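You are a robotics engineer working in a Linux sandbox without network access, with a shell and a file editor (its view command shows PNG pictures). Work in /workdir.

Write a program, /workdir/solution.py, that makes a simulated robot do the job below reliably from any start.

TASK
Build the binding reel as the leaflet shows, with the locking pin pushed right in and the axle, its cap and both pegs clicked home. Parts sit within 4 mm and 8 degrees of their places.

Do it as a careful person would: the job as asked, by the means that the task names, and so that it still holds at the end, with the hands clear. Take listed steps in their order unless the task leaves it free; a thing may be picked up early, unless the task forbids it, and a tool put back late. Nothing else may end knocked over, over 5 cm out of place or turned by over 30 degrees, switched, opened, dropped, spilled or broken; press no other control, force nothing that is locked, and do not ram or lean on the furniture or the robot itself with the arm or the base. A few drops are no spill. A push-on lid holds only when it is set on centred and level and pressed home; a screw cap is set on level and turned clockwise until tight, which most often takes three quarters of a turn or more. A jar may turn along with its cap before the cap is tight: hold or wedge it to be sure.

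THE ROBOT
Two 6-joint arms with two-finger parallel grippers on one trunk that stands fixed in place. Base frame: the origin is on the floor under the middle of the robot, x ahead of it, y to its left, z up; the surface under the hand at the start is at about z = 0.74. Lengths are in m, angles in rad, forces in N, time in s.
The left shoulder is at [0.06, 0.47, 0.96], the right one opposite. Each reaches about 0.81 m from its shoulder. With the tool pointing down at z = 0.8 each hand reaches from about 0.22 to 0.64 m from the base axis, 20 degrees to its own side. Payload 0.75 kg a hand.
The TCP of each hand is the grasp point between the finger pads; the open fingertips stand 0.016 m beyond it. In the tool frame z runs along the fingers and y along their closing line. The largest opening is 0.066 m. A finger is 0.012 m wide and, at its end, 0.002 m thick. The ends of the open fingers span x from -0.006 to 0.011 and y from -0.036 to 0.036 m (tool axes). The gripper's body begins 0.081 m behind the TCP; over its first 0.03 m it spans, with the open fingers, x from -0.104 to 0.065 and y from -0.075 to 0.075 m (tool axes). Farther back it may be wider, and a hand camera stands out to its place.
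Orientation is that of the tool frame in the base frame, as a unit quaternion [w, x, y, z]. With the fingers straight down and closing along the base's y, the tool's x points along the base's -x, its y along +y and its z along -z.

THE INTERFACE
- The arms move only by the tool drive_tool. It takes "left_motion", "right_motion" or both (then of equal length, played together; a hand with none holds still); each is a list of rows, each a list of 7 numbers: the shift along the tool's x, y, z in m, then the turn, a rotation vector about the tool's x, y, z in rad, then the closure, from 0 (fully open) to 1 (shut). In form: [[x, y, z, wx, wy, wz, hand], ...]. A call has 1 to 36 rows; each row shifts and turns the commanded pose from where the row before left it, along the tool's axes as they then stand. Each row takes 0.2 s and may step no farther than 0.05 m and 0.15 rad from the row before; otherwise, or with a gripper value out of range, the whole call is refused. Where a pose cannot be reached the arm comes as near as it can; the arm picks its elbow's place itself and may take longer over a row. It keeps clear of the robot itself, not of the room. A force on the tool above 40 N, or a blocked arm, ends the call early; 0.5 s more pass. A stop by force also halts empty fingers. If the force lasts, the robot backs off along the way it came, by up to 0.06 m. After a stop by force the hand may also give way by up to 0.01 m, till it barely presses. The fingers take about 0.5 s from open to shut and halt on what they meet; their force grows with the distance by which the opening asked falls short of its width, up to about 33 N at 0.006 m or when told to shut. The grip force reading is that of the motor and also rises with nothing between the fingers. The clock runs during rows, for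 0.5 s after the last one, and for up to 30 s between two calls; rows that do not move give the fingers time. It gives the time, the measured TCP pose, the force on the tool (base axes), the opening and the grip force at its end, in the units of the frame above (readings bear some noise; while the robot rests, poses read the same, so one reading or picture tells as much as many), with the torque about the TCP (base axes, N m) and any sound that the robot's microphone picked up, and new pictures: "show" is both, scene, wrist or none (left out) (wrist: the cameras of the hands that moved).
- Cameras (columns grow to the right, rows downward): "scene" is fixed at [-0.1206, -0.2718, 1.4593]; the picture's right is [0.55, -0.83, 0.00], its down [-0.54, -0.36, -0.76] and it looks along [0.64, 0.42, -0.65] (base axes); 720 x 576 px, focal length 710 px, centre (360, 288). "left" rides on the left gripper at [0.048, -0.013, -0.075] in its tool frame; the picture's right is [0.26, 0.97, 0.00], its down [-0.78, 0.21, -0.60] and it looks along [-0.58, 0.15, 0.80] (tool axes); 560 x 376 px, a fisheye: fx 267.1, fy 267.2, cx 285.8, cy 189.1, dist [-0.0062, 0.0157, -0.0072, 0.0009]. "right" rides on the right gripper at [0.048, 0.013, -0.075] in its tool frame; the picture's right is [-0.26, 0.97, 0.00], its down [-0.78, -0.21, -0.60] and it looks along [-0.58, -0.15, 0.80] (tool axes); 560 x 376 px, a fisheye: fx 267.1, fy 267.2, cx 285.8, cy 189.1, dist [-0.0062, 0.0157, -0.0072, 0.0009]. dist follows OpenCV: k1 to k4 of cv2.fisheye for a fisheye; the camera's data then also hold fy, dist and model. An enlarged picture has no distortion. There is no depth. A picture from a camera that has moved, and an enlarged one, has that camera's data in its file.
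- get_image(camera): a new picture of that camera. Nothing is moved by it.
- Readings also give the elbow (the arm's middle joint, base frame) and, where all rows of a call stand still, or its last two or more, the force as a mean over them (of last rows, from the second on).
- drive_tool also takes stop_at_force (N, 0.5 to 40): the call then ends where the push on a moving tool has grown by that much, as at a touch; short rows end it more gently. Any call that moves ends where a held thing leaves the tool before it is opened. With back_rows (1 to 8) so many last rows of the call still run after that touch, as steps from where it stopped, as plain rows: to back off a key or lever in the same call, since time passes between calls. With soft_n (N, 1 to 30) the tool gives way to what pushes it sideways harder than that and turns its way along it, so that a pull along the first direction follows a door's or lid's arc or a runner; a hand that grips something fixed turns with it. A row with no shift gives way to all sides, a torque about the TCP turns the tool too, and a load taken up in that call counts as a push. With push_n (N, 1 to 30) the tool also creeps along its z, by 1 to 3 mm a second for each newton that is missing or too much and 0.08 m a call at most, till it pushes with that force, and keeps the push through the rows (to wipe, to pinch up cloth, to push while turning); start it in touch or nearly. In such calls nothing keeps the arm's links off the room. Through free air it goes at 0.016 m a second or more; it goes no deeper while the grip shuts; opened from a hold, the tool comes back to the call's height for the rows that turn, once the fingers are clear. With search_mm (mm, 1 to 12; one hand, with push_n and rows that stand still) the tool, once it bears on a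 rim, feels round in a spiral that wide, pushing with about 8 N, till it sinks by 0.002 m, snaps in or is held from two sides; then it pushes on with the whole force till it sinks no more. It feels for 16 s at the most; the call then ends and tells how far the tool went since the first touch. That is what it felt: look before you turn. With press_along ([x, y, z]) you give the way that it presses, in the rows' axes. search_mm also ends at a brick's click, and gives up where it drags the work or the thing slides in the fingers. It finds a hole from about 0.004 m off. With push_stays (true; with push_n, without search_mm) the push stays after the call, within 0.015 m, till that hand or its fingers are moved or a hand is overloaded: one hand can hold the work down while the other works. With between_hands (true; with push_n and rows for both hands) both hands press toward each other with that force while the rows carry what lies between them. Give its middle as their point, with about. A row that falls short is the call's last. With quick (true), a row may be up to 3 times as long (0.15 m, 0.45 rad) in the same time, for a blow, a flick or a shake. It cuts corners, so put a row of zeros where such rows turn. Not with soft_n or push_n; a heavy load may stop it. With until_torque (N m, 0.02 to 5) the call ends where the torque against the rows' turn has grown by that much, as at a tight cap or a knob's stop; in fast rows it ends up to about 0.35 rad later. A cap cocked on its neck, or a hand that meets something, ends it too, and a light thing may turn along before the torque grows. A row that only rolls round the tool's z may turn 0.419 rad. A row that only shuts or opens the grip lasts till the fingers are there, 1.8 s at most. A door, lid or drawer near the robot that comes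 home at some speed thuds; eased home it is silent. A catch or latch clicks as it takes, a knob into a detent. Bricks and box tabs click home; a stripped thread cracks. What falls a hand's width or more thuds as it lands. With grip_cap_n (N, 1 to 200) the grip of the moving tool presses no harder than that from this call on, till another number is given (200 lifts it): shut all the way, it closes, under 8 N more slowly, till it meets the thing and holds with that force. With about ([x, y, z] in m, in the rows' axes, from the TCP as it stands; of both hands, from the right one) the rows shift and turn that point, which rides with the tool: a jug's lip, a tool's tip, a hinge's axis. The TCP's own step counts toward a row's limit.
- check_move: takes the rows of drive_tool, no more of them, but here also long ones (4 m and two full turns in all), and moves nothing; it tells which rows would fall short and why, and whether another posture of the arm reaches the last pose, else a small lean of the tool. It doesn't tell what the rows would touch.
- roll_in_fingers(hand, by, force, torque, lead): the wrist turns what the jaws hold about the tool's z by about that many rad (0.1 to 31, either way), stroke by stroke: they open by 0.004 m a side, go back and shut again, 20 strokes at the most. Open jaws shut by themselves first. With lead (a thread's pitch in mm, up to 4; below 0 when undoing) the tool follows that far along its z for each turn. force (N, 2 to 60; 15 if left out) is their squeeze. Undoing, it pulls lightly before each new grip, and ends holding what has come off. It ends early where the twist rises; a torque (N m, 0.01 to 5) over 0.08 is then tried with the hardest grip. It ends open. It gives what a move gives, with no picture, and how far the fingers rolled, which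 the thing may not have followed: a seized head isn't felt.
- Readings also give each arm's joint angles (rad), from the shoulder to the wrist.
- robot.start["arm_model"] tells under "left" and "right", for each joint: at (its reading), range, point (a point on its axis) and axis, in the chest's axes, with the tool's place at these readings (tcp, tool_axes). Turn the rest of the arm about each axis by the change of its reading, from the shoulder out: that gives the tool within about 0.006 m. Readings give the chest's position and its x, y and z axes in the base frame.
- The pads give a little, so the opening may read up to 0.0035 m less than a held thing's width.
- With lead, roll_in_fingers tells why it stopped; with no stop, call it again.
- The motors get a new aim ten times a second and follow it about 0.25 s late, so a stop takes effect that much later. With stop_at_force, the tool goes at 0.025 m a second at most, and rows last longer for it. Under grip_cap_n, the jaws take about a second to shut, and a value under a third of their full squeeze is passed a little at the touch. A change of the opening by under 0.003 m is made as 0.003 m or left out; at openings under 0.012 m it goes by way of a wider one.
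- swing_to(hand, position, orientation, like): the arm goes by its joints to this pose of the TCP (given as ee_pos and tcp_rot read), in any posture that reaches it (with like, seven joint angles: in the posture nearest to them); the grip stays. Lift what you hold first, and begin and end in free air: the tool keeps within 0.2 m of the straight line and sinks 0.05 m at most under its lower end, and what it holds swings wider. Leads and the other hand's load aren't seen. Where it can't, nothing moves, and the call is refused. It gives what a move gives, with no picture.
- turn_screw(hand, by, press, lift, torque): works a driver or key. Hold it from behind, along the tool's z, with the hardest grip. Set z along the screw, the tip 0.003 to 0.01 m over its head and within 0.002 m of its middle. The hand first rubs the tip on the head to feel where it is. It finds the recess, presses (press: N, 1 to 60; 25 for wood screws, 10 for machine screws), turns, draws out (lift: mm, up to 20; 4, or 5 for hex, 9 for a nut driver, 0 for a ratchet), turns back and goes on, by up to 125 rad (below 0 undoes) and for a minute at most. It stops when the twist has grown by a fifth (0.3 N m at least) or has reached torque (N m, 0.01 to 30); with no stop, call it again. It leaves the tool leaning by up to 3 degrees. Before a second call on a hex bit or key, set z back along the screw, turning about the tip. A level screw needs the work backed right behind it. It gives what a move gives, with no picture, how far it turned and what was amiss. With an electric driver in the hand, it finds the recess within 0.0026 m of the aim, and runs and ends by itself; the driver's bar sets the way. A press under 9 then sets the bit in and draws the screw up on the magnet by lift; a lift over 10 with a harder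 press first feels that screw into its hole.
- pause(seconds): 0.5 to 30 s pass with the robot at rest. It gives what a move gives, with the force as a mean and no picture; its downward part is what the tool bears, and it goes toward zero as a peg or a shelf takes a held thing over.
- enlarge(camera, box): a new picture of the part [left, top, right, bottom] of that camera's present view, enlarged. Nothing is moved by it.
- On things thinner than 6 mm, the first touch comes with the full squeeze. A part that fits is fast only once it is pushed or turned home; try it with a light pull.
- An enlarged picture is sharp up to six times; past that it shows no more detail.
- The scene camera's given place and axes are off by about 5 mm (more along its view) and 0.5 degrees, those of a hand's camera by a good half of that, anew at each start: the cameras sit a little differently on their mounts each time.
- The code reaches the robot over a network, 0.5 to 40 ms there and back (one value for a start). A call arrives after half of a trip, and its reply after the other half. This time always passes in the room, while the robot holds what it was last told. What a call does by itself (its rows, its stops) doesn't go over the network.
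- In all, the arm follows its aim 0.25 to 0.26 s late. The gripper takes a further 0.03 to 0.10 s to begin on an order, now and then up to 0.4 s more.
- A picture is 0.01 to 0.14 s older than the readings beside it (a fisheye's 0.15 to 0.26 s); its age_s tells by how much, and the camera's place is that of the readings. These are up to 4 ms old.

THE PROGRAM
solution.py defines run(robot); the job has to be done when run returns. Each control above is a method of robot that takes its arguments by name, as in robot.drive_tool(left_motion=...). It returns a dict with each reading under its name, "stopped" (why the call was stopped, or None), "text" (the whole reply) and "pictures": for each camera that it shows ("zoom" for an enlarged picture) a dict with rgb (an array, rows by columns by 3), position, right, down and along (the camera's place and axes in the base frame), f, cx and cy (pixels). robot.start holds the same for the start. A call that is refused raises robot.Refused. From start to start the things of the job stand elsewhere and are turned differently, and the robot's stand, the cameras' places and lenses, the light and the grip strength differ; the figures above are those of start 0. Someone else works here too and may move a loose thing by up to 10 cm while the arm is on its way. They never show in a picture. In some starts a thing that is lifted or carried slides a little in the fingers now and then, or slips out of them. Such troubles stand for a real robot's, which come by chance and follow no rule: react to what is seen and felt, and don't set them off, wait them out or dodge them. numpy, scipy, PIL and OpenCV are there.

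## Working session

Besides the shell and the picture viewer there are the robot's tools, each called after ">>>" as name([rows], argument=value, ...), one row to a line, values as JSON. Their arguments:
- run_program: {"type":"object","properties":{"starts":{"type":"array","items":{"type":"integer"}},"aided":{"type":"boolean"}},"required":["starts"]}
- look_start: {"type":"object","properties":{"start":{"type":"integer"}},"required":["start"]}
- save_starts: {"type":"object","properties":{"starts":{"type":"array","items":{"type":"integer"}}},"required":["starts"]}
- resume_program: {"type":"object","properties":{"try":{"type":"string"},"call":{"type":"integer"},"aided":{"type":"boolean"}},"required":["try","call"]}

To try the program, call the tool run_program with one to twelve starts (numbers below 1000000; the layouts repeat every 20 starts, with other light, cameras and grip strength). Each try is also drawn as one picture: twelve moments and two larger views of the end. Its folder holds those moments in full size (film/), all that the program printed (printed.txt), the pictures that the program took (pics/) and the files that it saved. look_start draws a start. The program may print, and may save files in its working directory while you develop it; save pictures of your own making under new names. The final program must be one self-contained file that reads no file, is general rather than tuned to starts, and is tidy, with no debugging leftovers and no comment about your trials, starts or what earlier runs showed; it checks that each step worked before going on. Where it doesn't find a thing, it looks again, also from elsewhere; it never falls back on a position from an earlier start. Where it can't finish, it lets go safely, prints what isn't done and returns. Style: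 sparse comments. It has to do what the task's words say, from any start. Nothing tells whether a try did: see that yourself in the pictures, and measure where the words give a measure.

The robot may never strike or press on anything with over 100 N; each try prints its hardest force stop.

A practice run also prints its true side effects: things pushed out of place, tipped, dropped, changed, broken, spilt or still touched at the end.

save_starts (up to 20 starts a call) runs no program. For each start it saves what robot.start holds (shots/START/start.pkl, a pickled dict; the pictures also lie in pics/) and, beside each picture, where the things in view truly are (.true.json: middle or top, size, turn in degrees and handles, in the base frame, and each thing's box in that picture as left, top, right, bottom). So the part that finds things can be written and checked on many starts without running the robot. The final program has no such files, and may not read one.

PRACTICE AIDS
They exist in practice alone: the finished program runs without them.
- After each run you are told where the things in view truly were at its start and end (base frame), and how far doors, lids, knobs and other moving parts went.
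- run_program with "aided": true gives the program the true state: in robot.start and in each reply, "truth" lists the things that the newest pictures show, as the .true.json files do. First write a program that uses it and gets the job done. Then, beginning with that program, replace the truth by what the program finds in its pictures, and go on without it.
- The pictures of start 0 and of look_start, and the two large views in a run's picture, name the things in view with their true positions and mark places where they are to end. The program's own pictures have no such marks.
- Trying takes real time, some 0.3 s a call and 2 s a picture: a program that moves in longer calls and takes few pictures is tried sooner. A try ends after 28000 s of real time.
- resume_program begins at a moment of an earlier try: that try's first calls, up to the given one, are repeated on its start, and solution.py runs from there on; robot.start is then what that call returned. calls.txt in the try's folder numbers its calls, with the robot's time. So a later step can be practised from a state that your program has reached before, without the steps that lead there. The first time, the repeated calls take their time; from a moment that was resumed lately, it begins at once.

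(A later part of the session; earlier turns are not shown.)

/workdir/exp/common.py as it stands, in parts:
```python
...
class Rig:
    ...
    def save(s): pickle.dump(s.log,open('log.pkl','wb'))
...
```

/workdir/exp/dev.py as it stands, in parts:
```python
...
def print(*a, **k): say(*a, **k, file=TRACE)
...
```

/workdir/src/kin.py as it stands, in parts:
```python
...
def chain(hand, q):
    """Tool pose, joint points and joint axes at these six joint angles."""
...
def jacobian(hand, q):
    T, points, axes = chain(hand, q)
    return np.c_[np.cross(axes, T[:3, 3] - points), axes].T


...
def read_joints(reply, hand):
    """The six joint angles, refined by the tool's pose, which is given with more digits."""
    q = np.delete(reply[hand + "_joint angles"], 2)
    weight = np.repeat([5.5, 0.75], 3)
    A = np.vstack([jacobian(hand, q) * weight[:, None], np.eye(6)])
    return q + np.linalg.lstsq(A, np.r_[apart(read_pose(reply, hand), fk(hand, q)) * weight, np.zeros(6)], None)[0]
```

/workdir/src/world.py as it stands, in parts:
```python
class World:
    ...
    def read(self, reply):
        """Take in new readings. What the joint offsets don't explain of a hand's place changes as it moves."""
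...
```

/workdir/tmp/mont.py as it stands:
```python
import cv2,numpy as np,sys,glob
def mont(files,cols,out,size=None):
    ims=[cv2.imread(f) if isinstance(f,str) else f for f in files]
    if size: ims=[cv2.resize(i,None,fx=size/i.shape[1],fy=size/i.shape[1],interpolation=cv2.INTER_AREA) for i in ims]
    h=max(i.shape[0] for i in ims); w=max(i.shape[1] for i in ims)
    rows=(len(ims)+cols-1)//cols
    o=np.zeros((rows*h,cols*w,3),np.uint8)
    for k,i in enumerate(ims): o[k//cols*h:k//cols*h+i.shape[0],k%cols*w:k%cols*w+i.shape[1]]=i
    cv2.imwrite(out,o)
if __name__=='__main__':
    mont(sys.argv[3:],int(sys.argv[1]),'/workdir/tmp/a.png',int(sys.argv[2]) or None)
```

View /workdir/runs/038_start23/film.png

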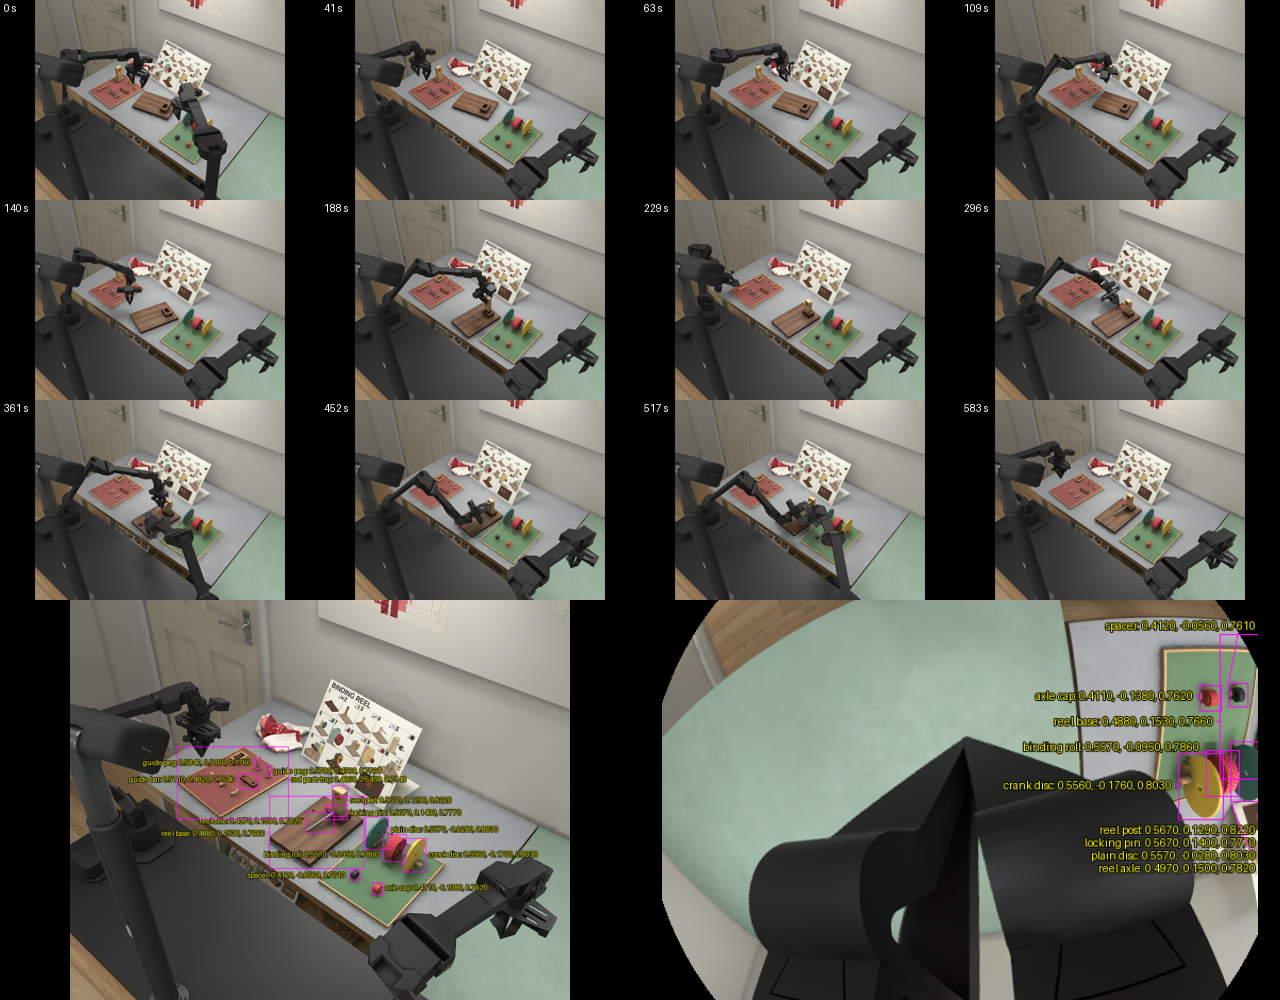

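```bash
cd /workdir; ls runs/038_start23/film; cat > tmp/lg.py <<'EOF'
# usage: lg.py run from to [hand]
exec(open('/workdir/tmp/lib.py').read())
L=pickle.load(open(sorted(glob.glob(f'/workdir/runs/{sys.argv[1]}*'))[0]+'/log.pkl','rb'))
for n,name,kw,r in L:
    if int(sys.argv[2])<=n<=int(sys.argv[3]) and 't' in r and name=='drive_tool':
        h=sys.argv[4] if len(sys.argv)>4 else 'left' if 'left_motion' in kw else 'right'
        rows=np.array(kw.get('left_motion') or kw.get('right_motion'))
        print(n,r['t'],'L' if 'left_motion' in kw else 'R',len(rows),'c%.2f'%rows[-1,6],np.array(r[h+'_ee_pos'])*1000,'F',r[h+'_contact_force'],'M',r[h+'_moment'],'gap',r[h+'_finger_gap'],*(['q',np.delete(r[h+'_joint angles'],2)] if os.environ.get('Q') else []),(r['stopped'] or '')[30:70], 'SNAP'*('snap' in r['text']),'THUD'*('thud' in r['text']))
EOF
Q=1 python3 tmp/lg.py 038_start23 256 304; rm -f tmp/a.png; python3 tmp/v.py 038_start23 460 281:0h 288:0h 288:1h
```

```text
00_0s.png
01_41s.png
02_63s.png
03_109s.png
04_140s.png
05_188s.png
06_229s.png
07_296s.png
08_361s.png
09_452s.png
10_517s.png
11_583s.png
256 351.9 L 3 c1.00 [464.1 118.5 865.3] F [-5.1, 2.1, 0.6] M [0.04, -0.01, 0.0] gap 0.0088 q [0.61 0.65 1.29 0.33 1.1  0.28]   
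257 353.1 L 3 c1.00 [465.4 116.9 864.5] F [-10.2, 4.5, 0.7] M [-0.01, -0.08, 0.09] gap 0.0088 q [0.61 0.66 1.28 0.33 1.11 0.28]   
258 355.4 R 3 c1.00 [ 293.8 -517.4 1046. ] F [-0.6, -0.2, 0.1] M [0.0, 0.07, 0.03] gap 0.0 q [-0.22 -0.4   2.02  0.03  1.52 -0.18]   
259 361.3 R 26 c1.00 [330.1  89.8 798.5] F [-2.6, -4.6, 1.1] M [-0.11, 0.05, -0.07] gap 0.0 q [ 1.15  0.83  1.25 -0.18  0.55  1.99]   
260 362.6 R 3 c1.00 [334.1  91.8 779.1] F [-1.9, -3.9, 2.4] M [-0.06, 0.09, 0.0] gap 0.0 q [ 1.15  0.87  1.25 -0.2   0.5   2.01]   
261 363.9 R 4 c1.00 [335.9  94.2 778.5] F [-2.6, -3.2, 12.5] M [0.01, 0.07, 0.01] gap 0.0 q [ 1.15  0.88  1.25 -0.22  0.48  2.03]   
262 365.3 R 4 c1.00 [336.1  94.5 778.4] F [1.0, 2.9, 17.2] M [0.12, 0.01, -0.03] gap 0.0 q [ 1.15  0.88  1.25 -0.21  0.47  2.02]   
263 366.6 R 4 c1.00 [336.   94.4 778.4] F [2.5, 2.7, 22.2] M [0.39, -0.01, 0.0] gap 0.0 q [ 1.15  0.88  1.25 -0.21  0.48  2.02]   
264 367.8 L 3 c1.00 [465.3 115.4 863.7] F [-3.4, -0.2, 0.4] M [0.06, 0.2, 0.02] gap 0.0088 q [0.61 0.66 1.27 0.33 1.11 0.28]   
265 368.9 L 3 c1.00 [465.4 115.5 863.9] F [-10.3, 1.9, -2.6] M [-0.02, 0.04, 0.01] gap 0.0088 q [0.61 0.66 1.27 0.33 1.11 0.28]   
266 369.9 L 2 c1.00 [466.  115.1 864.2] F [-11.6, 1.2, -0.9] M [0.09, 0.16, -0.05] gap 0.0088 q [0.61 0.66 1.27 0.33 1.1  0.28]   
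267 370.8 L 2 c1.00 [468.3 115.1 866.2] F [-16.0, 4.0, -1.6] M [-0.02, 0.0, 0.0] gap 0.009 q [0.61 0.66 1.26 0.33 1.11 0.27]   
268 372.0 L 3 c1.00 [474.4 115.2 868.1] F [-18.0, 4.9, -0.7] M [-0.06, 0.06, 0.0] gap 0.0088 q [0.6  0.67 1.25 0.33 1.11 0.28]   
269 373.3 L 4 c1.00 [483.7 115.2 869.7] F [-18.5, 4.4, 0.6] M [-0.07, 0.01, -0.04] gap 0.0088 q [0.59 0.69 1.21 0.33 1.12 0.28]   
270 374.3 L 2 c1.00 [481.9 115.  869.4] F [-5.3, 4.2, -0.2] M [-0.05, -0.1, 0.09] gap 0.0088 q [0.59 0.69 1.21 0.33 1.13 0.28]   
271 375.4 R 3 c1.00 [336.9  94.6 779. ] F [0.3, 0.7, 0.8] M [-0.02, -0.03, -0.02] gap 0.0 q [ 1.15  0.88  1.25 -0.22  0.48  2.02]   
272 377.4 R 7 c1.00 [336.9  91.8 812.5] F [0.7, 1.1, -2.4] M [0.11, -0.03, 0.03] gap 0.0 q [ 1.15  0.81  1.24 -0.19  0.55  1.99]   
273 378.4 L 2 c1.00 [481.6 114.3 869.4] F [-2.1, 2.1, -1.1] M [-0.05, 0.04, 0.01] gap 0.0088 q [0.6  0.69 1.2  0.32 1.13 0.29]   
274 379.7 L 3 c0.73 [481.9 114.4 870.2] F [-1.8, 2.0, -0.6] M [-0.06, -0.1, 0.05] gap 0.0178 q [0.6  0.69 1.2  0.32 1.13 0.29]   
275 381.7 L 7 c0.73 [484.1 131.1 909.4] F [1.3, -1.0, -3.1] M [-0.07, -0.07, 0.01] gap 0.0178 q [0.57 0.62 1.19 0.31 1.22 0.29]   
282 387.1 L 3 c1.00 [485.1 131.3 911.9] F [2.8, -1.4, -1.1] M [0.01, -0.06, 0.03] gap 0.0 q [0.57 0.62 1.18 0.31 1.22 0.29]   
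283 392.7 R 24 c1.00 [ 300.5 -514.4 1042. ] F [3.3, -1.5, 0.6] M [-0.07, -0.09, -0.03] gap 0.0 q [-0.23 -0.38  2.02  0.05  1.5  -0.19]   
284 400.7 L 36 c1.00 [ 494.7  171.8 1038.1] F [0.0, 0.1, 1.4] M [0.0, 0.04, 0.0] gap 0.0 q [ 0.95  0.44  1.82 -1.93  1.32 -1.46]   
285 403.4 L 11 c1.00 [457.8 108.4 874.1] F [-3.6, 3.6, 9.2] M [0.04, 0.19, 0.01] gap 0.0 q [ 1.01  0.78  1.92 -2.3   1.34 -1.75]   
289 406.2 L 4 c1.00 [471.4  94.1 875.5] F [-21.4, 13.0, 19.5] M [0.12, 0.45, 0.12] gap 0.0 q [ 0.99  0.81  1.85 -2.33  1.31 -1.78]   
290 407.2 L 2 c1.00 [471.6  93.3 875.2] F [-23.9, 12.1, 24.7] M [0.19, 0.75, 0.11] gap 0.0 q [ 0.99  0.81  1.85 -2.33  1.31 -1.77]   
291 408.1 L 2 c1.00 [472.   92.9 875. ] F [-25.0, 8.8, 25.8] M [0.07, 0.5, 0.38] gap 0.0 q [ 0.99  0.8   1.85 -2.33  1.29 -1.78]   
292 409.1 L 2 c1.00 [474.6  93.5 878.4] F [-0.1, 0.3, 0.1] M [-0.02, -0.06, -0.01] gap 0.0 q [ 0.99  0.8   1.85 -2.34  1.29 -1.76] the force on the tool passed its limit a  
293 410.1 L 2 c1.00 [474.6  95.7 874.4] F [-2.6, -0.9, 10.2] M [-0.04, 0.39, -0.02] gap 0.0 q [ 0.98  0.81  1.85 -2.34  1.3  -1.77]   
294 411.1 L 2 c1.00 [475.   96.7 873.8] F [-6.0, -2.3, 12.5] M [-0.08, 0.17, 0.08] gap 0.0 q [ 0.98  0.8   1.86 -2.35  1.29 -1.76]   
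295 412.0 L 2 c1.00 [475.8  96.8 873.9] F [-10.7, 0.5, 16.0] M [-0.04, 0.4, 0.07] gap 0.0 q [ 0.98  0.8   1.86 -2.35  1.29 -1.76]   
296 412.9 L 2 c1.00 [476.   97.7 873.4] F [-12.9, -0.2, 20.1] M [0.01, 0.44, -0.17] gap 0.0 q [ 0.98  0.8   1.86 -2.35  1.29 -1.76]   
297 413.9 L 2 c1.00 [476.2  97.9 873.1] F [-17.0, 2.1, 25.1] M [0.0, 0.56, -0.13] gap 0.0 q [ 0.98  0.81  1.86 -2.36  1.3  -1.76]   
298 414.9 L 2 c1.00 [476.3  98.9 872.9] F [-14.2, -2.2, 26.3] M [-0.02, 0.16, -0.23] gap 0.0 q [ 0.98  0.8   1.85 -2.34  1.29 -1.78]   
299 415.8 L 2 c1.00 [477.1  99.6 873.3] F [-17.8, 1.7, 30.4] M [0.06, 0.42, -0.25] gap 0.0 q [ 0.98  0.81  1.85 -2.33  1.29 -1.77]   
300 417.0 L 3 c1.00 [477.9  97.9 875.8] F [-4.8, 2.3, 5.7] M [0.05, 0.31, 0.0] gap 0.0 q [ 0.98  0.81  1.84 -2.32  1.29 -1.77] the force on the tool passed its limit a  
301 418.6 L 5 c1.00 [478.6  96.6 875.5] F [-10.0, 2.2, 12.3] M [0.03, 0.3, 0.12] gap 0.0 q [ 0.98  0.81  1.84 -2.33  1.29 -1.77]   
302 419.5 L 2 c1.00 [478.5  96.8 875.3] F [-10.2, 3.3, 12.9] M [0.05, 0.39, 0.11] gap 0.0 q [ 0.98  0.81  1.84 -2.33  1.29 -1.77]   
303 420.5 L 2 c1.00 [478.7  96.8 875.4] F [-11.1, 3.0, 12.5] M [0.06, 0.33, 0.02] gap 0.0 q [ 0.98  0.81  1.84 -2.33  1.29 -1.77]   
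304 422.4 R 3 c1.00 [ 298.4 -514.2 1040.9] F [0.8, 1.2, -0.1] M [-0.01, 0.01, -0.01] gap 0.0 q [-0.23 -0.39  2.02  0.06  1.5  -0.19]   
```

View /workdir/tmp/a.png

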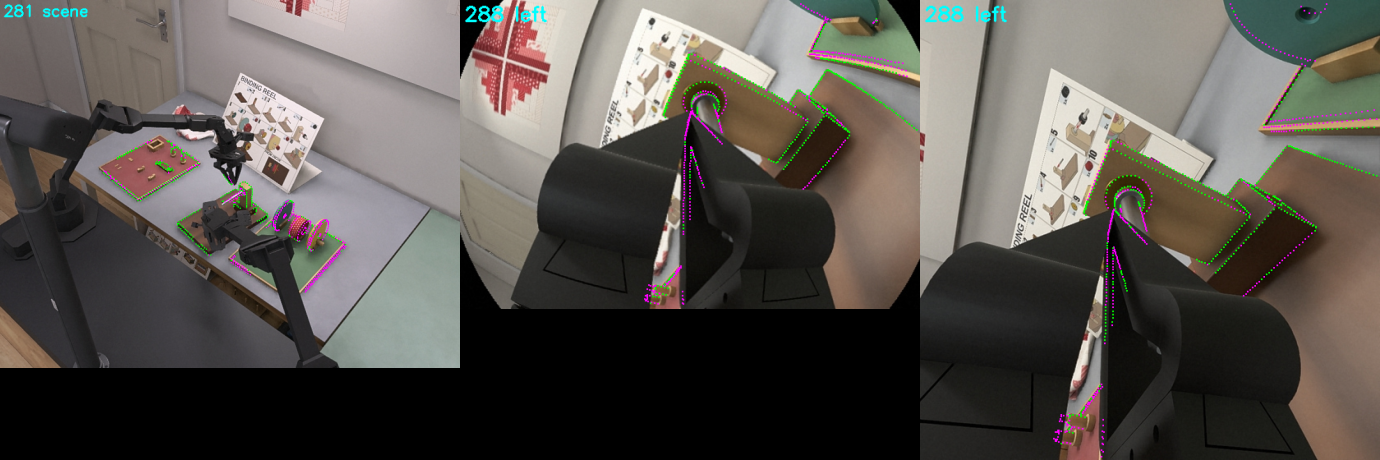

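```bash
cd /workdir; cat > tmp/t1.py <<'EOF'
exec(open('/workdir/tmp/lib.py').read())
for run,ns in (('038_start23',(284,285,289,291,296,299)),('038_start39',None)):
    L=pickle.load(open(f'/workdir/runs/{run}/log.pkl','rb'))
    for n,name,kw,r in L:
        if 't' in r and 'left_motion' in kw and (n in ns if ns else 335<n<382 and n%4==0):
            q=read_joints(r,'left'); T,P,A=chain('left',q); w=np.r_[r['left_contact_force'],r['left_moment']]
            print(n,'tau',jacobian('left',q).T@w,'q',q,'wrist',P[3],'x',T[:3,0],'y',T[:3,1])
s=pickle.load(open('/workdir/shots/3/start.pkl','rb')); print([j['range'] for j in s['arm_model']['left']['joints']] if 'joints' in s['arm_model']['left'] else s['arm_model']['left'])
EOF
python3 tmp/t1.py; python3 - <<'EOF'
from PIL import Image
a=Image.open('/workdir/runs/038_start23/film/09_452s.png'); print(a.size)
w,h=a.size; a.crop((int(w*.05),int(h*.25),int(w*.75),int(h*.85))).resize((1100,int(1100*.6*h/(.7*w))),Image.LANCZOS).save('/workdir/tmp/b.png')
EOF
```

```text
284 tau [-0.04 -0.68 -0.4  -0.16  0.18 -0.01] q [ 0.95  0.44  1.82 -1.93  1.32 -1.46] wrist [0.3  0.13 1.02] x [ 0.03 -0.61  0.8 ] y [ 0.22 -0.77 -0.6 ]
285 tau [-0.14 -4.2  -1.02  0.    1.79 -0.  ] q [ 1.01  0.78  1.92 -2.3   1.34 -1.75] wrist [0.26 0.15 0.86] x [-0.2  -0.97  0.15] y [ 0.04 -0.16 -0.99]
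289 tau [ 2.58 -8.26  0.48  0.33  4.16 -0.03] q [ 0.99  0.8   1.85 -2.33  1.31 -1.78] wrist [0.28 0.14 0.86] x [-0.22 -0.97  0.13] y [ 0.05 -0.15 -0.99]
291 tau [  5.42 -11.83  -1.72  -0.73   5.05   0.01] q [ 0.99  0.8   1.85 -2.33  1.29 -1.78] wrist [0.28 0.14 0.86] x [-0.22 -0.96  0.14] y [ 0.04 -0.16 -0.99]
296 tau [  5.06 -10.02  -3.68  -1.86   3.28   0.1 ] q [ 0.98  0.8   1.86 -2.35  1.29 -1.76] wrist [0.28 0.14 0.86] x [-0.23 -0.96  0.14] y [ 0.03 -0.16 -0.99]
299 tau [  6.13 -15.15  -5.45  -2.48   5.3    0.04] q [ 0.98  0.8   1.85 -2.33  1.29 -1.77] wrist [0.28 0.14 0.86] x [-0.21 -0.97  0.15] y [ 0.03 -0.16 -0.99]
336 tau [ 0.47 -3.34 -0.99 -0.53  1.41 -0.01] q [ 1.28  0.64  1.92 -1.61  1.3   1.91] wrist [0.17 0.09 0.91] x [-0.22  0.58 -0.79] y [0.04 0.81 0.58]
340 tau [-0.39 -5.66 -0.66 -0.28  3.27 -0.11] q [ 1.24  0.66  1.88 -1.65  1.28  1.88] wrist [0.19 0.09 0.91] x [-0.21  0.58 -0.78] y [0.04 0.81 0.59]
344 tau [ 0.99 -3.16 -3.73 -2.06 -0.09 -0.04] q [ 1.24  0.67  1.88 -1.66  1.25  1.9 ] wrist [0.19 0.09 0.91] x [-0.22  0.58 -0.78] y [0.07 0.81 0.58]
348 tau [ 3.58 -2.84 -4.3  -2.29 -0.85  0.06] q [ 1.24  0.67  1.88 -1.66  1.27  1.91] wrist [0.19 0.09 0.91] x [-0.21  0.58 -0.79] y [0.05 0.81 0.58]
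352 tau [ 5.82 -3.27 -2.45 -1.35  0.11 -0.05] q [ 1.23  0.67  1.88 -1.66  1.26  1.88] wrist [0.19 0.09 0.91] x [-0.22  0.59 -0.78] y [0.05 0.8  0.59]
356 tau [ 6.9  -5.48 -3.   -1.65  0.8  -0.06] q [ 1.23  0.67  1.88 -1.66  1.26  1.88] wrist [0.2  0.09 0.91] x [-0.22  0.59 -0.78] y [0.05 0.8  0.59]
372 tau [ 2.58 -9.33 -0.54 -0.28  5.01 -0.14] q [ 1.24  0.64  1.93 -1.6   1.32  1.89] wrist [0.18 0.1  0.91] x [-0.25  0.58 -0.77] y [-0.01  0.8   0.61]
376 tau [ 0.37 -8.71 -1.83 -0.93  4.4  -0.11] q [ 1.22  0.63  1.93 -1.62  1.3   1.91] wrist [0.19 0.1  0.92] x [-0.25  0.57 -0.79] y [-0.    0.81  0.59]
380 tau [ 0.28 -2.11 -0.04  0.09  1.06 -0.01] q [ 1.23  0.64  1.93 -1.63  1.29  1.92] wrist [0.19 0.1  0.91] x [-0.24  0.56 -0.79] y [-0.    0.82  0.58]
{'at': [0.7107, 0.13299, 0.0, 1.44147, -0.00105, 1.58266, 0.70703], 'range': [[-3.05433, 3.05433], [-1.81514, 1.22173], [0.0, 0.0], [0.03491, 3.10669], [-3.05433, 3.05433], [-1.8326, 2.19911], [-3.05433, 3.05433]], 'point': [[0.06, 0.47, -0.048], [0.06, 0.47, 0.0], [0.06, 0.47, 0.0], [0.1349, 0.4056, 0.2895], [0.2864, 0.2751, 0.2887], [0.3622, 0.2098, 0.2884], [0.3611, 0.211, 0.1836]], 'axis': [[0.0, 0.0, -1.0], [0.6524, 0.7579, 0.0], [0.0, 0.0, 0.0], [0.6524, 0.7579, 0.0], [-0.7579, 0.6524, 0.0036], [0.6524, 0.7579, 0.001], [0.0111, -0.0109, 0.9999]], 'slides': [False, False, False, False, False, False, False], 'tcp': [0.3601, 0.212, 0.0887], 'tool_axes': [[-0.9999, 0.0029, 0.0103], [0.003, 0.9999, 0.0109], [-0.0103, 0.0109, -0.9999]]}
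(640, 400)
```

View /workdir/tmp/b.png

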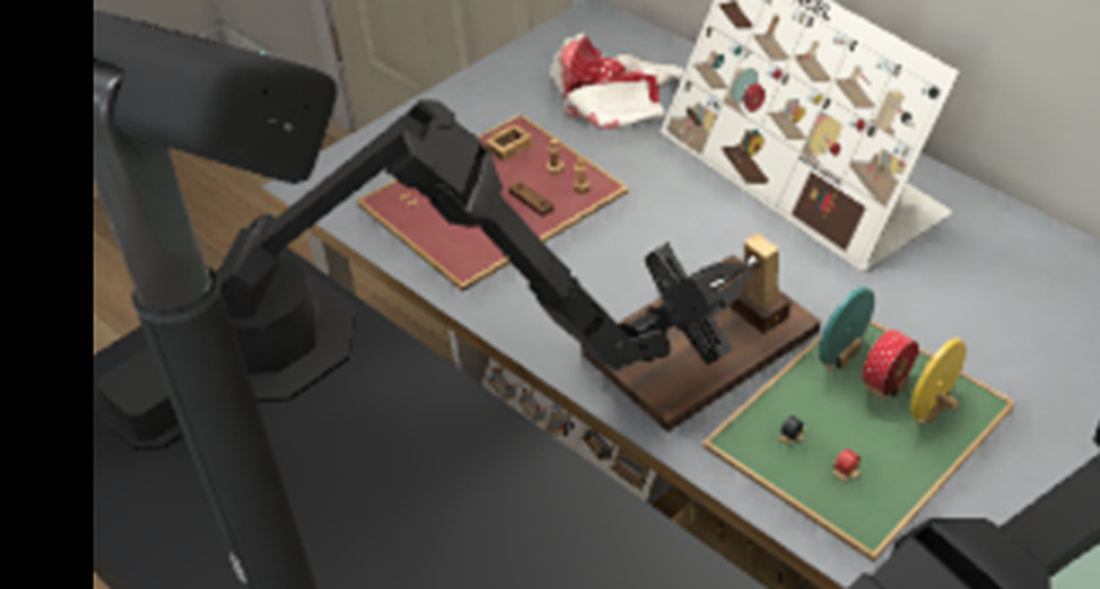

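```bash
cd /workdir; awk '/== post/,/== pin/' runs/038_start30/trace.txt | cut -c1-200 | head -40; python3 tmp/lg.py 038_start30 188 212
```

```text
== post call 183 t 296.4 real 526 cpu 49
fetch pin from red tray left 0.27 [ 0.47 -0.   -0.88]
 #188 l: red tray 0.75/230 1.3mm 0.6d; pin 0.84/374 1.3mm 0.4d
  trim 0.8642573747163851
  gap 0.0065 off [-0.26  0.28  0.56 -0.38 -0.64 -0.58]
   #192 drive_tool ['stopped in row 7 (left hand): the held thing left the tool; the commanded pose is now the measured one'] stopped in row 7 (left hand): the held thing left the tool; the commanded 
Trying again: the left arm was stopped: stopped in row 7 (left hand): the held thing left the tool; the commanded pose is now the measured one.
SEARCH pin [0.3  0.67 0.81]
 #198 find s pin True 0.52/33 0.26/18 0.15/11 0.24/16 0.35/20 0.00/2 0.21/14 0.25/16 err [ 7.33 -6.12  3.1 ]
 #202 l: base -; red tray 0.97/193 1.9mm 0.2d; green tray -
 #205 find l pin True 0.83/304 0.46/166 0.31/116 0.08/40 0.30/66 0.07/42 0.10/36 0.11/34 err [ 8.43 -3.44  1.32]
fetch pin from None left 0.21 [ 0.57  0.   -0.82]
 #210 l: pin 0.87/380 0.7mm 0.1d
  trim 0.7290169234193167
  gap 0.0197 off [-0.48 -0.99  0.56 -0.39 -0.11  0.19]
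Trying again: the fingers missed the pin.
fetch pin from None left 0.2 [ 0.58  0.   -0.82]
 #226 l: pin 0.89/383 0.5mm 0.2d
  trim 0.9867269143554599
  gap 0.0197 off [-0.11 -0.15  0.65 -0.5   0.06 -0.04]
Trying again: the fingers missed the pin.
fetch pin from None left 0.17 [ 0.58  0.   -0.82]
 #240 l: pin 0.88/385 0.6mm 0.4d
  trim 0.9802272523919311
  gap 0.0197 off [-0.44 -0.26  0.41 -0.4   0.02  0.18]
  TRUE pin age 0 [  23.18 -467.14  -20.  ] tilt 90 base [0.336, 0.21, 0.766] -176.0
== pin call 246 t 392.5 real 666 cpu 61
189 306.6 L 7 c0.55 [313.8 678.4 768.6] F [-1.4, -1.2, 1.9] M [-0.01, -0.04, -0.08] gap 0.0292   
190 307.5 L 2 c0.55 [314.8 680.5 766.7] F [0.3, -1.0, 1.6] M [0.03, 0.05, -0.01] gap 0.0292   
191 308.8 L 3 c1.00 [315.2 681.3 766.8] F [-1.3, -0.6, 0.7] M [-0.03, -0.08, -0.07] gap 0.0065   
192 310.6 L 7 c1.00 [320.3 680.7 819.8] F [0.6, -0.3, -2.1] M [0.11, 0.01, 0.02] gap 0.0 the held thing left the tool; the comman  
193 311.5 L 2 c1.00 [320.6 681.5 819.9] F [1.6, 2.6, -1.9] M [-0.05, -0.02, -0.04] gap 0.0   
194 312.6 L 3 c1.00 [297.4 679.5 819.3] F [0.7, 2.5, -1.7] M [0.03, 0.01, 0.02] gap 0.0   
195 313.6 R 2 c0.00 [ 296.9 -527.9 1035.8] F [-0.8, 0.0, -0.1] M [-0.06, -0.06, 0.01] gap 0.0659   
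196 318.4 L 21 c1.00 [ 304.6  411.3 1039.5] F [0.7, 0.3, -2.6] M [-0.08, -0.09, 0.02] gap 0.0   
199 326.4 L 3 c0.00 [ 305.   411.7 1041.1] F [1.4, 0.7, -0.8] M [0.0, -0.02, 0.01] gap 0.0659   
200 332.1 L 21 c0.00 [367.1 708.9 836.4] F [-2.7, -1.5, 0.8] M [-0.05, 0.06, -0.01] gap 0.0659   
206 337.2 L 3 c0.55 [368.3 709.7 836.4] F [-1.1, -1.9, 0.4] M [-0.06, 0.08, -0.03] gap 0.03   
207 342.1 L 21 c0.55 [307.9 685.8 819.2] F [1.0, 2.9, -2.6] M [-0.05, -0.02, -0.06] gap 0.03   
211 345.3 L 7 c0.55 [338.7 681.2 766.7] F [-1.7, -1.1, 1.7] M [-0.06, -0.08, -0.05] gap 0.03   
212 346.2 L 2 c0.55 [340.3 681.2 764.4] F [-1.9, -2.1, 1.9] M [-0.04, -0.1, -0.02] gap 0.03   
```

```bash
cd /workdir; awk '/== first peg/,/== second peg/' runs/038_start21/trace.txt | cut -c1-200 | head -60
```

```text
== first peg call 948 t 1373.3 real 2414 cpu 217
fetch second peg from red tray left 0.98 [ 0.36  0.53 -0.77]
 #954 l: red tray 0.72/268 1.8mm 0.6d; second peg 0.80/244 2.0mm 1.4d
  trim 0.7026068970277992
  gap 0.0125 off [-0.21 -0.01  0.55  0.01 -0.65  0.09]
 #961 l: second peg 0.78/363 0.6mm 1.3d
  in hand [-0.35 -1.22  0.65 -2.07  0.19 -0.09]
place second peg 0.79 [-0.17 -0.65 -0.74]
   #962 drive_tool ['stopped in row 32 (left hand): the held thing left the tool; the commanded pose is now the measured one'] stopped in row 32 (left hand): the held thing left the tool; the commande
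Trying again: the left arm was stopped: stopped in row 32 (left hand): the held thing left the tool; the commanded pose is now the measured one.
SEARCH second peg [0.43 0.19 0.83]
 #968 find s second peg True 0.77/42 0.71/38 0.52/30 0.43/28 - - - 0.74/12 err [-5.24  4.94  0.18]
 #972 l: base 0.98/150 0.9mm 0.2d; red tray 0.94/143 1.5mm 0.1d; green tray -
 #975 find l second peg True 0.84/257 0.71/223 0.31/120 0.22/73 0.17/63 0.39/126 0.21/75 0.22/72 err [-5.49  5.47  0.24]
fetch second peg from None left 0.0 [ 0.01 -0.01 -1.  ]
 #980 l: second peg 0.85/410 0.7mm 0.4d
  trim 0.6229559223252858
  gap 0.0125 off [-1.33 -0.64  0.17  0.14 -0.43  0.07]
 #990 l: second peg 0.80/336 2.1mm 0.5d
  in hand [-1.63  0.26  0.18  0.51  0.42 -0.06]
place second peg -0.17 [0.91 0.42 0.01]
fetch second peg from left right 0.0 [-0.15  0.96 -0.25]
 #996 l: second peg 0.81/338 0.4mm 0.5d
 #999 r: second peg 0.69/295 1.6mm 0.5d
  trim 0.5897795852413855
  gap 0.0125 off [ 0.03  0.1  -0.28  0.12 -0.1   0.46]
 #1009 r: second peg 0.75/335 0.6mm 0.5d
  in hand [-0.11 -0.14 -0.87 -0.14 -0.56 -0.  ]
place second peg -0.01 [ 0.21  0.76 -0.61]
fetch second peg from right left 0.0 [-0.16 -0.98  0.09]
 #1015 r: second peg 0.76/340 0.3mm 0.6d
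 #1018 l: second peg 0.79/357 1.8mm 0.5d
  trim 0.7016147694804643
  gap 0.0125 off [-0.36  0.55 -0.01  0.11  0.03 -0.03]
 #1026 l: second peg 0.72/287 0.2mm 0.5d
  in hand [ 0.17  0.1  -0.24  0.2   0.29 -0.01]
place second peg -0.17 [0.91 0.41 0.01]
fetch second peg from left right 0.0 [-0.16  0.95 -0.25]
 #1032 l: second peg 0.76/304 0.2mm 0.3d
 #1035 r: second peg 0.67/314 1.1mm 0.2d
  trim 0.8409054344393528
  gap 0.0125 off [-0.71  0.44  0.42  0.84 -0.08  0.17]
 #1047 r: second peg 0.78/335 0.4mm 0.6d
  in hand [ 0.07 -0.34  1.45 -0.5  -0.52  0.07]
place second peg -0.02 [ 0.66  0.44 -0.61]
fetch second peg from right left 0.0 [ 0.58 -0.11 -0.8 ]
 #1053 r: second peg 0.83/361 0.6mm 0.7d
 #1056 l: second peg 0.74/277 0.9mm 1.5d
  trim 0.9495542547438569
  gap 0.0125 off [ 0.14 -0.48  1.01 -0.1   0.29  0.6 ]
 #1064 l: second peg 0.71/279 0.7mm 0.5d
  in hand [ 0.42  0.54 -0.5   0.19  0.68  0.  ]
place second peg -1.0 [-0.79 -0.36  0.49]
Trying again: neither hand can bring the second peg to its place.
place second peg -1.0 [-0.79 -0.36  0.49]
Trying again: neither hand can bring the second peg to its place.
place second peg -1.0 [-0.79 -0.36  0.49]
  TRUE second peg age 0 [ 36.94 144.71 143.  ] tilt 104 base [0.413, 0.086, 0.766] 175.0
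== second peg call 1068 t 1644.4 real 3020 cpu 386
```

```bash
cd /workdir; awk '/== first peg/,/== second peg/' runs/038_start31/trace.txt | cut -c1-170 | grep -v "trim\|in hand\|gap" | head -24; echo; awk '/== plain disc/,/== roll/' runs/038_start36/trace.txt | cut -c1-200 | head -64
```

```text
== first peg call 706 t 944.4 real 1777 cpu 136
fetch second peg from red tray left 0.98 [ 0.42 -0.49 -0.77]
 #711 l: red tray 0.68/163 0.7mm 0.4d; second peg 0.91/322 1.2mm 0.8d
 #718 l: second peg 0.84/324 0.6mm 0.3d
place second peg 0.8 [-0.2  -0.6  -0.77]
   #719 drive_tool ['heard: thud', 'stopped in row 17 (left hand): the held thing left the tool; the commanded pose is now the measured one'] stopped in row 17 (left hand
Trying again: the left arm was stopped: stopped in row 17 (left hand): the held thing left the tool; the commanded pose is now the measured one.
SEARCH second peg [0.43 0.27 0.89]
 #725 find s second peg False 0.47/26 0.36/20 0.47/26 0.48/30 0.26/17 0.48/28 0.30/16 0.24/15 err [  61.   87. 1719.]
 #729 find l second peg True 0.65/40 0.58/38 0.38/25 0.46/28 0.37/20 0.24/17 0.39/28 0.45/29 err [ 4.99 -2.38  3.3 ]
 #732 l: base 0.97/139 0.3mm 0.2d; red tray 0.90/58 1.2mm 0.1d; green tray -
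 #735 find l second peg True 0.85/268 0.69/233 0.18/65 0.21/72 0.35/131 0.19/67 0.85/266 0.27/97 err [ 5.41 -1.78 -0.4 ]
fetch second peg from None left 0.0 [ 0.01  0.01 -1.  ]
 #740 l: second peg 0.84/377 0.5mm 0.5d
 #752 l: second peg 0.80/385 0.3mm 0.4d
place second peg -0.45 [0.93 0.36 0.  ]
fetch second peg from left right 0.0 [ 0.86  0.43 -0.29]
 #758 l: second peg 0.81/385 0.2mm 0.5d
 #761 r: second peg 0.74/346 2.5mm 0.8d
 #774 r: second peg 0.77/357 1.7mm 1.9d
place second peg -1.0 [-0.44 -0.   -0.9 ]
fetch second peg from right left 0.0 [ 0.86 -0.18 -0.48]
 #781 r: second peg 0.85/356 3.0mm 0.5d
 #784 l: second peg 0.80/253 3.1mm 0.9d

== plain disc call 760 t 1068.7 real 1931 cpu 158
fetch roll from green tray right 1.13 [ 0.  0. -1.]
 #765 r: green tray 0.50/146 1.3mm 0.3d; green tray 0.50/151 1.6mm 0.4d; green tray 0.49/143 1.5mm 0.4d; roll 0.63/249 1.1mm 0.3d; roll 0.63/249 1.1mm 0.3d
  trim 0.9479366293877473
  gap 0.0311 off [-0.39  0.69 -0.22 -0.25  0.23  0.01]
 #773 r: roll 0.60/255 0.6mm 1.2d; roll 0.58/248 1.3mm 1.8d
  in hand [ 0.23 -0.24  0.51  0.3  -0.97  0.22]
place roll 0.89 [-0.01  0.87 -0.49]
 #777 r: post -; axle 0.33/83 4.1mm 0.7d; axle 0.33/89 3.9mm 2.2d; axle 0.37/101 5.8mm 5.8d; roll 0.63/222 1.3mm 1.4d; roll 0.63/223 1.3mm 1.5d
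 #780 s: post 0.14/23 1.8mm 1.3d; post 0.14/22 1.7mm 1.3d; post 0.13/22 1.6mm 2.1d; axle 0.50/102 3.7mm 3.5d; axle 0.52/100 1.9mm 3.6d; axle 0.52/100 2.6mm 4.0d; roll 0.80/215 0.3mm 0.2d
 #784 s: post 0.14/26 3.2mm 1.0d; post 0.10/30 1.9mm 2.5d; post 0.10/30 2.5mm 2.8d; axle 0.54/90 0.6mm 0.6d; axle 0.56/97 2.5mm 0.8d; axle 0.63/108 3.9mm 1.4d; roll 0.82/206 0.2mm 0.1d
 #787 r: post -; axle 0.31/92 1.6mm 1.5d; axle 0.35/91 3.2mm 4.7d; axle 0.43/107 0.5mm 4.6d; roll 0.61/260 0.3mm 0.2d; roll 0.60/260 0.3mm 0.2d
 #791 l: post 0.21/15 1.2mm 0.6d; post 0.81/37 6.5mm 0.8d; axle 0.21/57 1.0mm 1.2d; axle 0.51/138 3.5mm 9.6d; axle 0.53/136 1.2mm 13.5d; roll 0.67/444 3.0mm 1.5d
 #794 s: post 0.29/24 0.3mm 0.5d; post 0.32/23 0.2mm 0.5d; post 0.30/23 0.4mm 0.8d; axle 0.60/108 8.2mm 3.4d; axle 0.58/107 8.1mm 2.7d; roll 0.80/188 0.9mm 0.8d
 #797 r: post -; axle 0.25/66 1.3mm 1.4d; axle 0.43/105 0.2mm 4.9d; axle 0.44/104 0.1mm 5.1d; roll 0.60/257 1.3mm 0.3d; roll 0.59/260 1.9mm 1.3d
  miss [-4.06 -1.24 -2.06] [ 2.15 -0.93  1.23] ['scene']
  trim 1.027327733255688
  press 55.7 0.5 off [-2.48 -3.07 51.96] F [-2.24  1.37  2.01] 
  press 49.7 1.5 off [-3.68  0.14 40.9 ] F [-2.95  0.6   2.49] 
 #812 r: post -; axle 0.51/90 1.9mm 0.9d; axle 0.64/116 1.8mm 5.4d; axle 0.63/121 1.8mm 6.3d; roll 0.56/252 1.2mm 1.3d; roll 0.57/254 1.2mm 1.4d
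  engaged [-3.07  1.74 40.9 ]
  press 35.9 1.5 off [-2.92 -1.22 28.61] F [-3.09  1.08  1.95] 
  press 23.6 1.5 off [-0.13 -4.18 25.24] F [-3.94 -0.3   4.48] 
  press 20.2 1.5 off [ 0.4  -4.97 24.87] F [-5.17 -0.35  5.21] 
  press 22.9 2.0 off [ 0.4  -4.8  24.84] F [4.43 1.14 0.92] W
  press 22.8 2.5 off [ 0.41 -4.63 24.68] F [4.51 1.32 1.46] W
  press 22.7 3.0 off [ 1.79 -3.15 24.53] F [4.76 0.95 1.45] W
 #824 r: post 0.57/25 1.0mm 0.7d; post 0.57/25 1.0mm 0.9d; axle 0.71/87 3.9mm 2.5d; roll 0.10/46 9.6mm 0.8d; roll 0.10/48 10.6mm 2.7d; roll 0.18/68 23.7mm 6.4d
 #827 s: post 0.34/169 1.5mm 2.0d; post 0.15/69 1.2mm 4.5d; post 0.28/124 6.1mm 7.9d; axle 0.69/76 2.2mm 2.0d; roll 0.02/28 1.5mm 0.7d; roll 0.04/32 6.3mm 3.3d; roll 0.23/89 21.2mm 4.0d
 #833 l: post -; axle 0.61/54 0.5mm 4.6d; axle 0.47/54 0.5mm 4.7d; roll 0.02/33 1.0mm 0.7d; roll 0.02/31 0.9mm 1.3d; roll 0.11/93 18.8mm 6.3d
 #840 l: post -; axle -; roll 0.06/91 12.1mm 6.3d; roll 0.08/99 11.8mm 4.6d; roll 0.13/117 26.0mm 17.0d
  proud 32.05178610131058 [  2.64  -0.92  32.05  -8.03 -29.35  -0.  ] False
push roll left -0.07 [ 0.96  0.04 -0.26]
Trying again: no room to push the roll home.
 #849 r: post -; axle -; roll -
 #852 s: post 0.41/144 10.2mm 7.6d; post 0.46/210 9.0mm 7.9d; post 0.47/212 8.6mm 7.9d; axle 0.14/19 5.3mm 3.7d; axle 0.17/23 5.0mm 4.2d; axle 0.14/20 1.6mm 1.3d; roll 0.56/158 1.3mm 0.5d; roll 0.57/1
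  proud 32.25128469204115 [  2.57  -0.87  32.25  -7.75 -30.09   0.13] False
push roll left -0.08 [ 0.97  0.05 -0.26]
Trying again: no room to push the roll home.
 #856 r: post -; axle -; roll -
 #859 s: post 0.39/134 10.3mm 8.1d; post 0.41/145 9.8mm 8.2d; post 0.44/208 8.3mm 8.7d; axle 0.12/17 1.0mm 0.7d; axle 0.13/21 1.6mm 1.4d; axle 0.15/21 1.4mm 1.4d; roll 0.54/150 0.3mm 0.1d; roll 0.54/1
  proud 32.22372252007348 [  2.59  -0.87  32.22  -7.76 -30.18   0.13] False
push roll left -0.08 [ 0.97  0.05 -0.26]
  TRUE roll age 0 [ 72.68 -23.67 -62.  ] tilt 90 base [0.439, 0.107, 0.766] -177.0
== roll call 859 t 1215.1 real 2205 cpu 207
```

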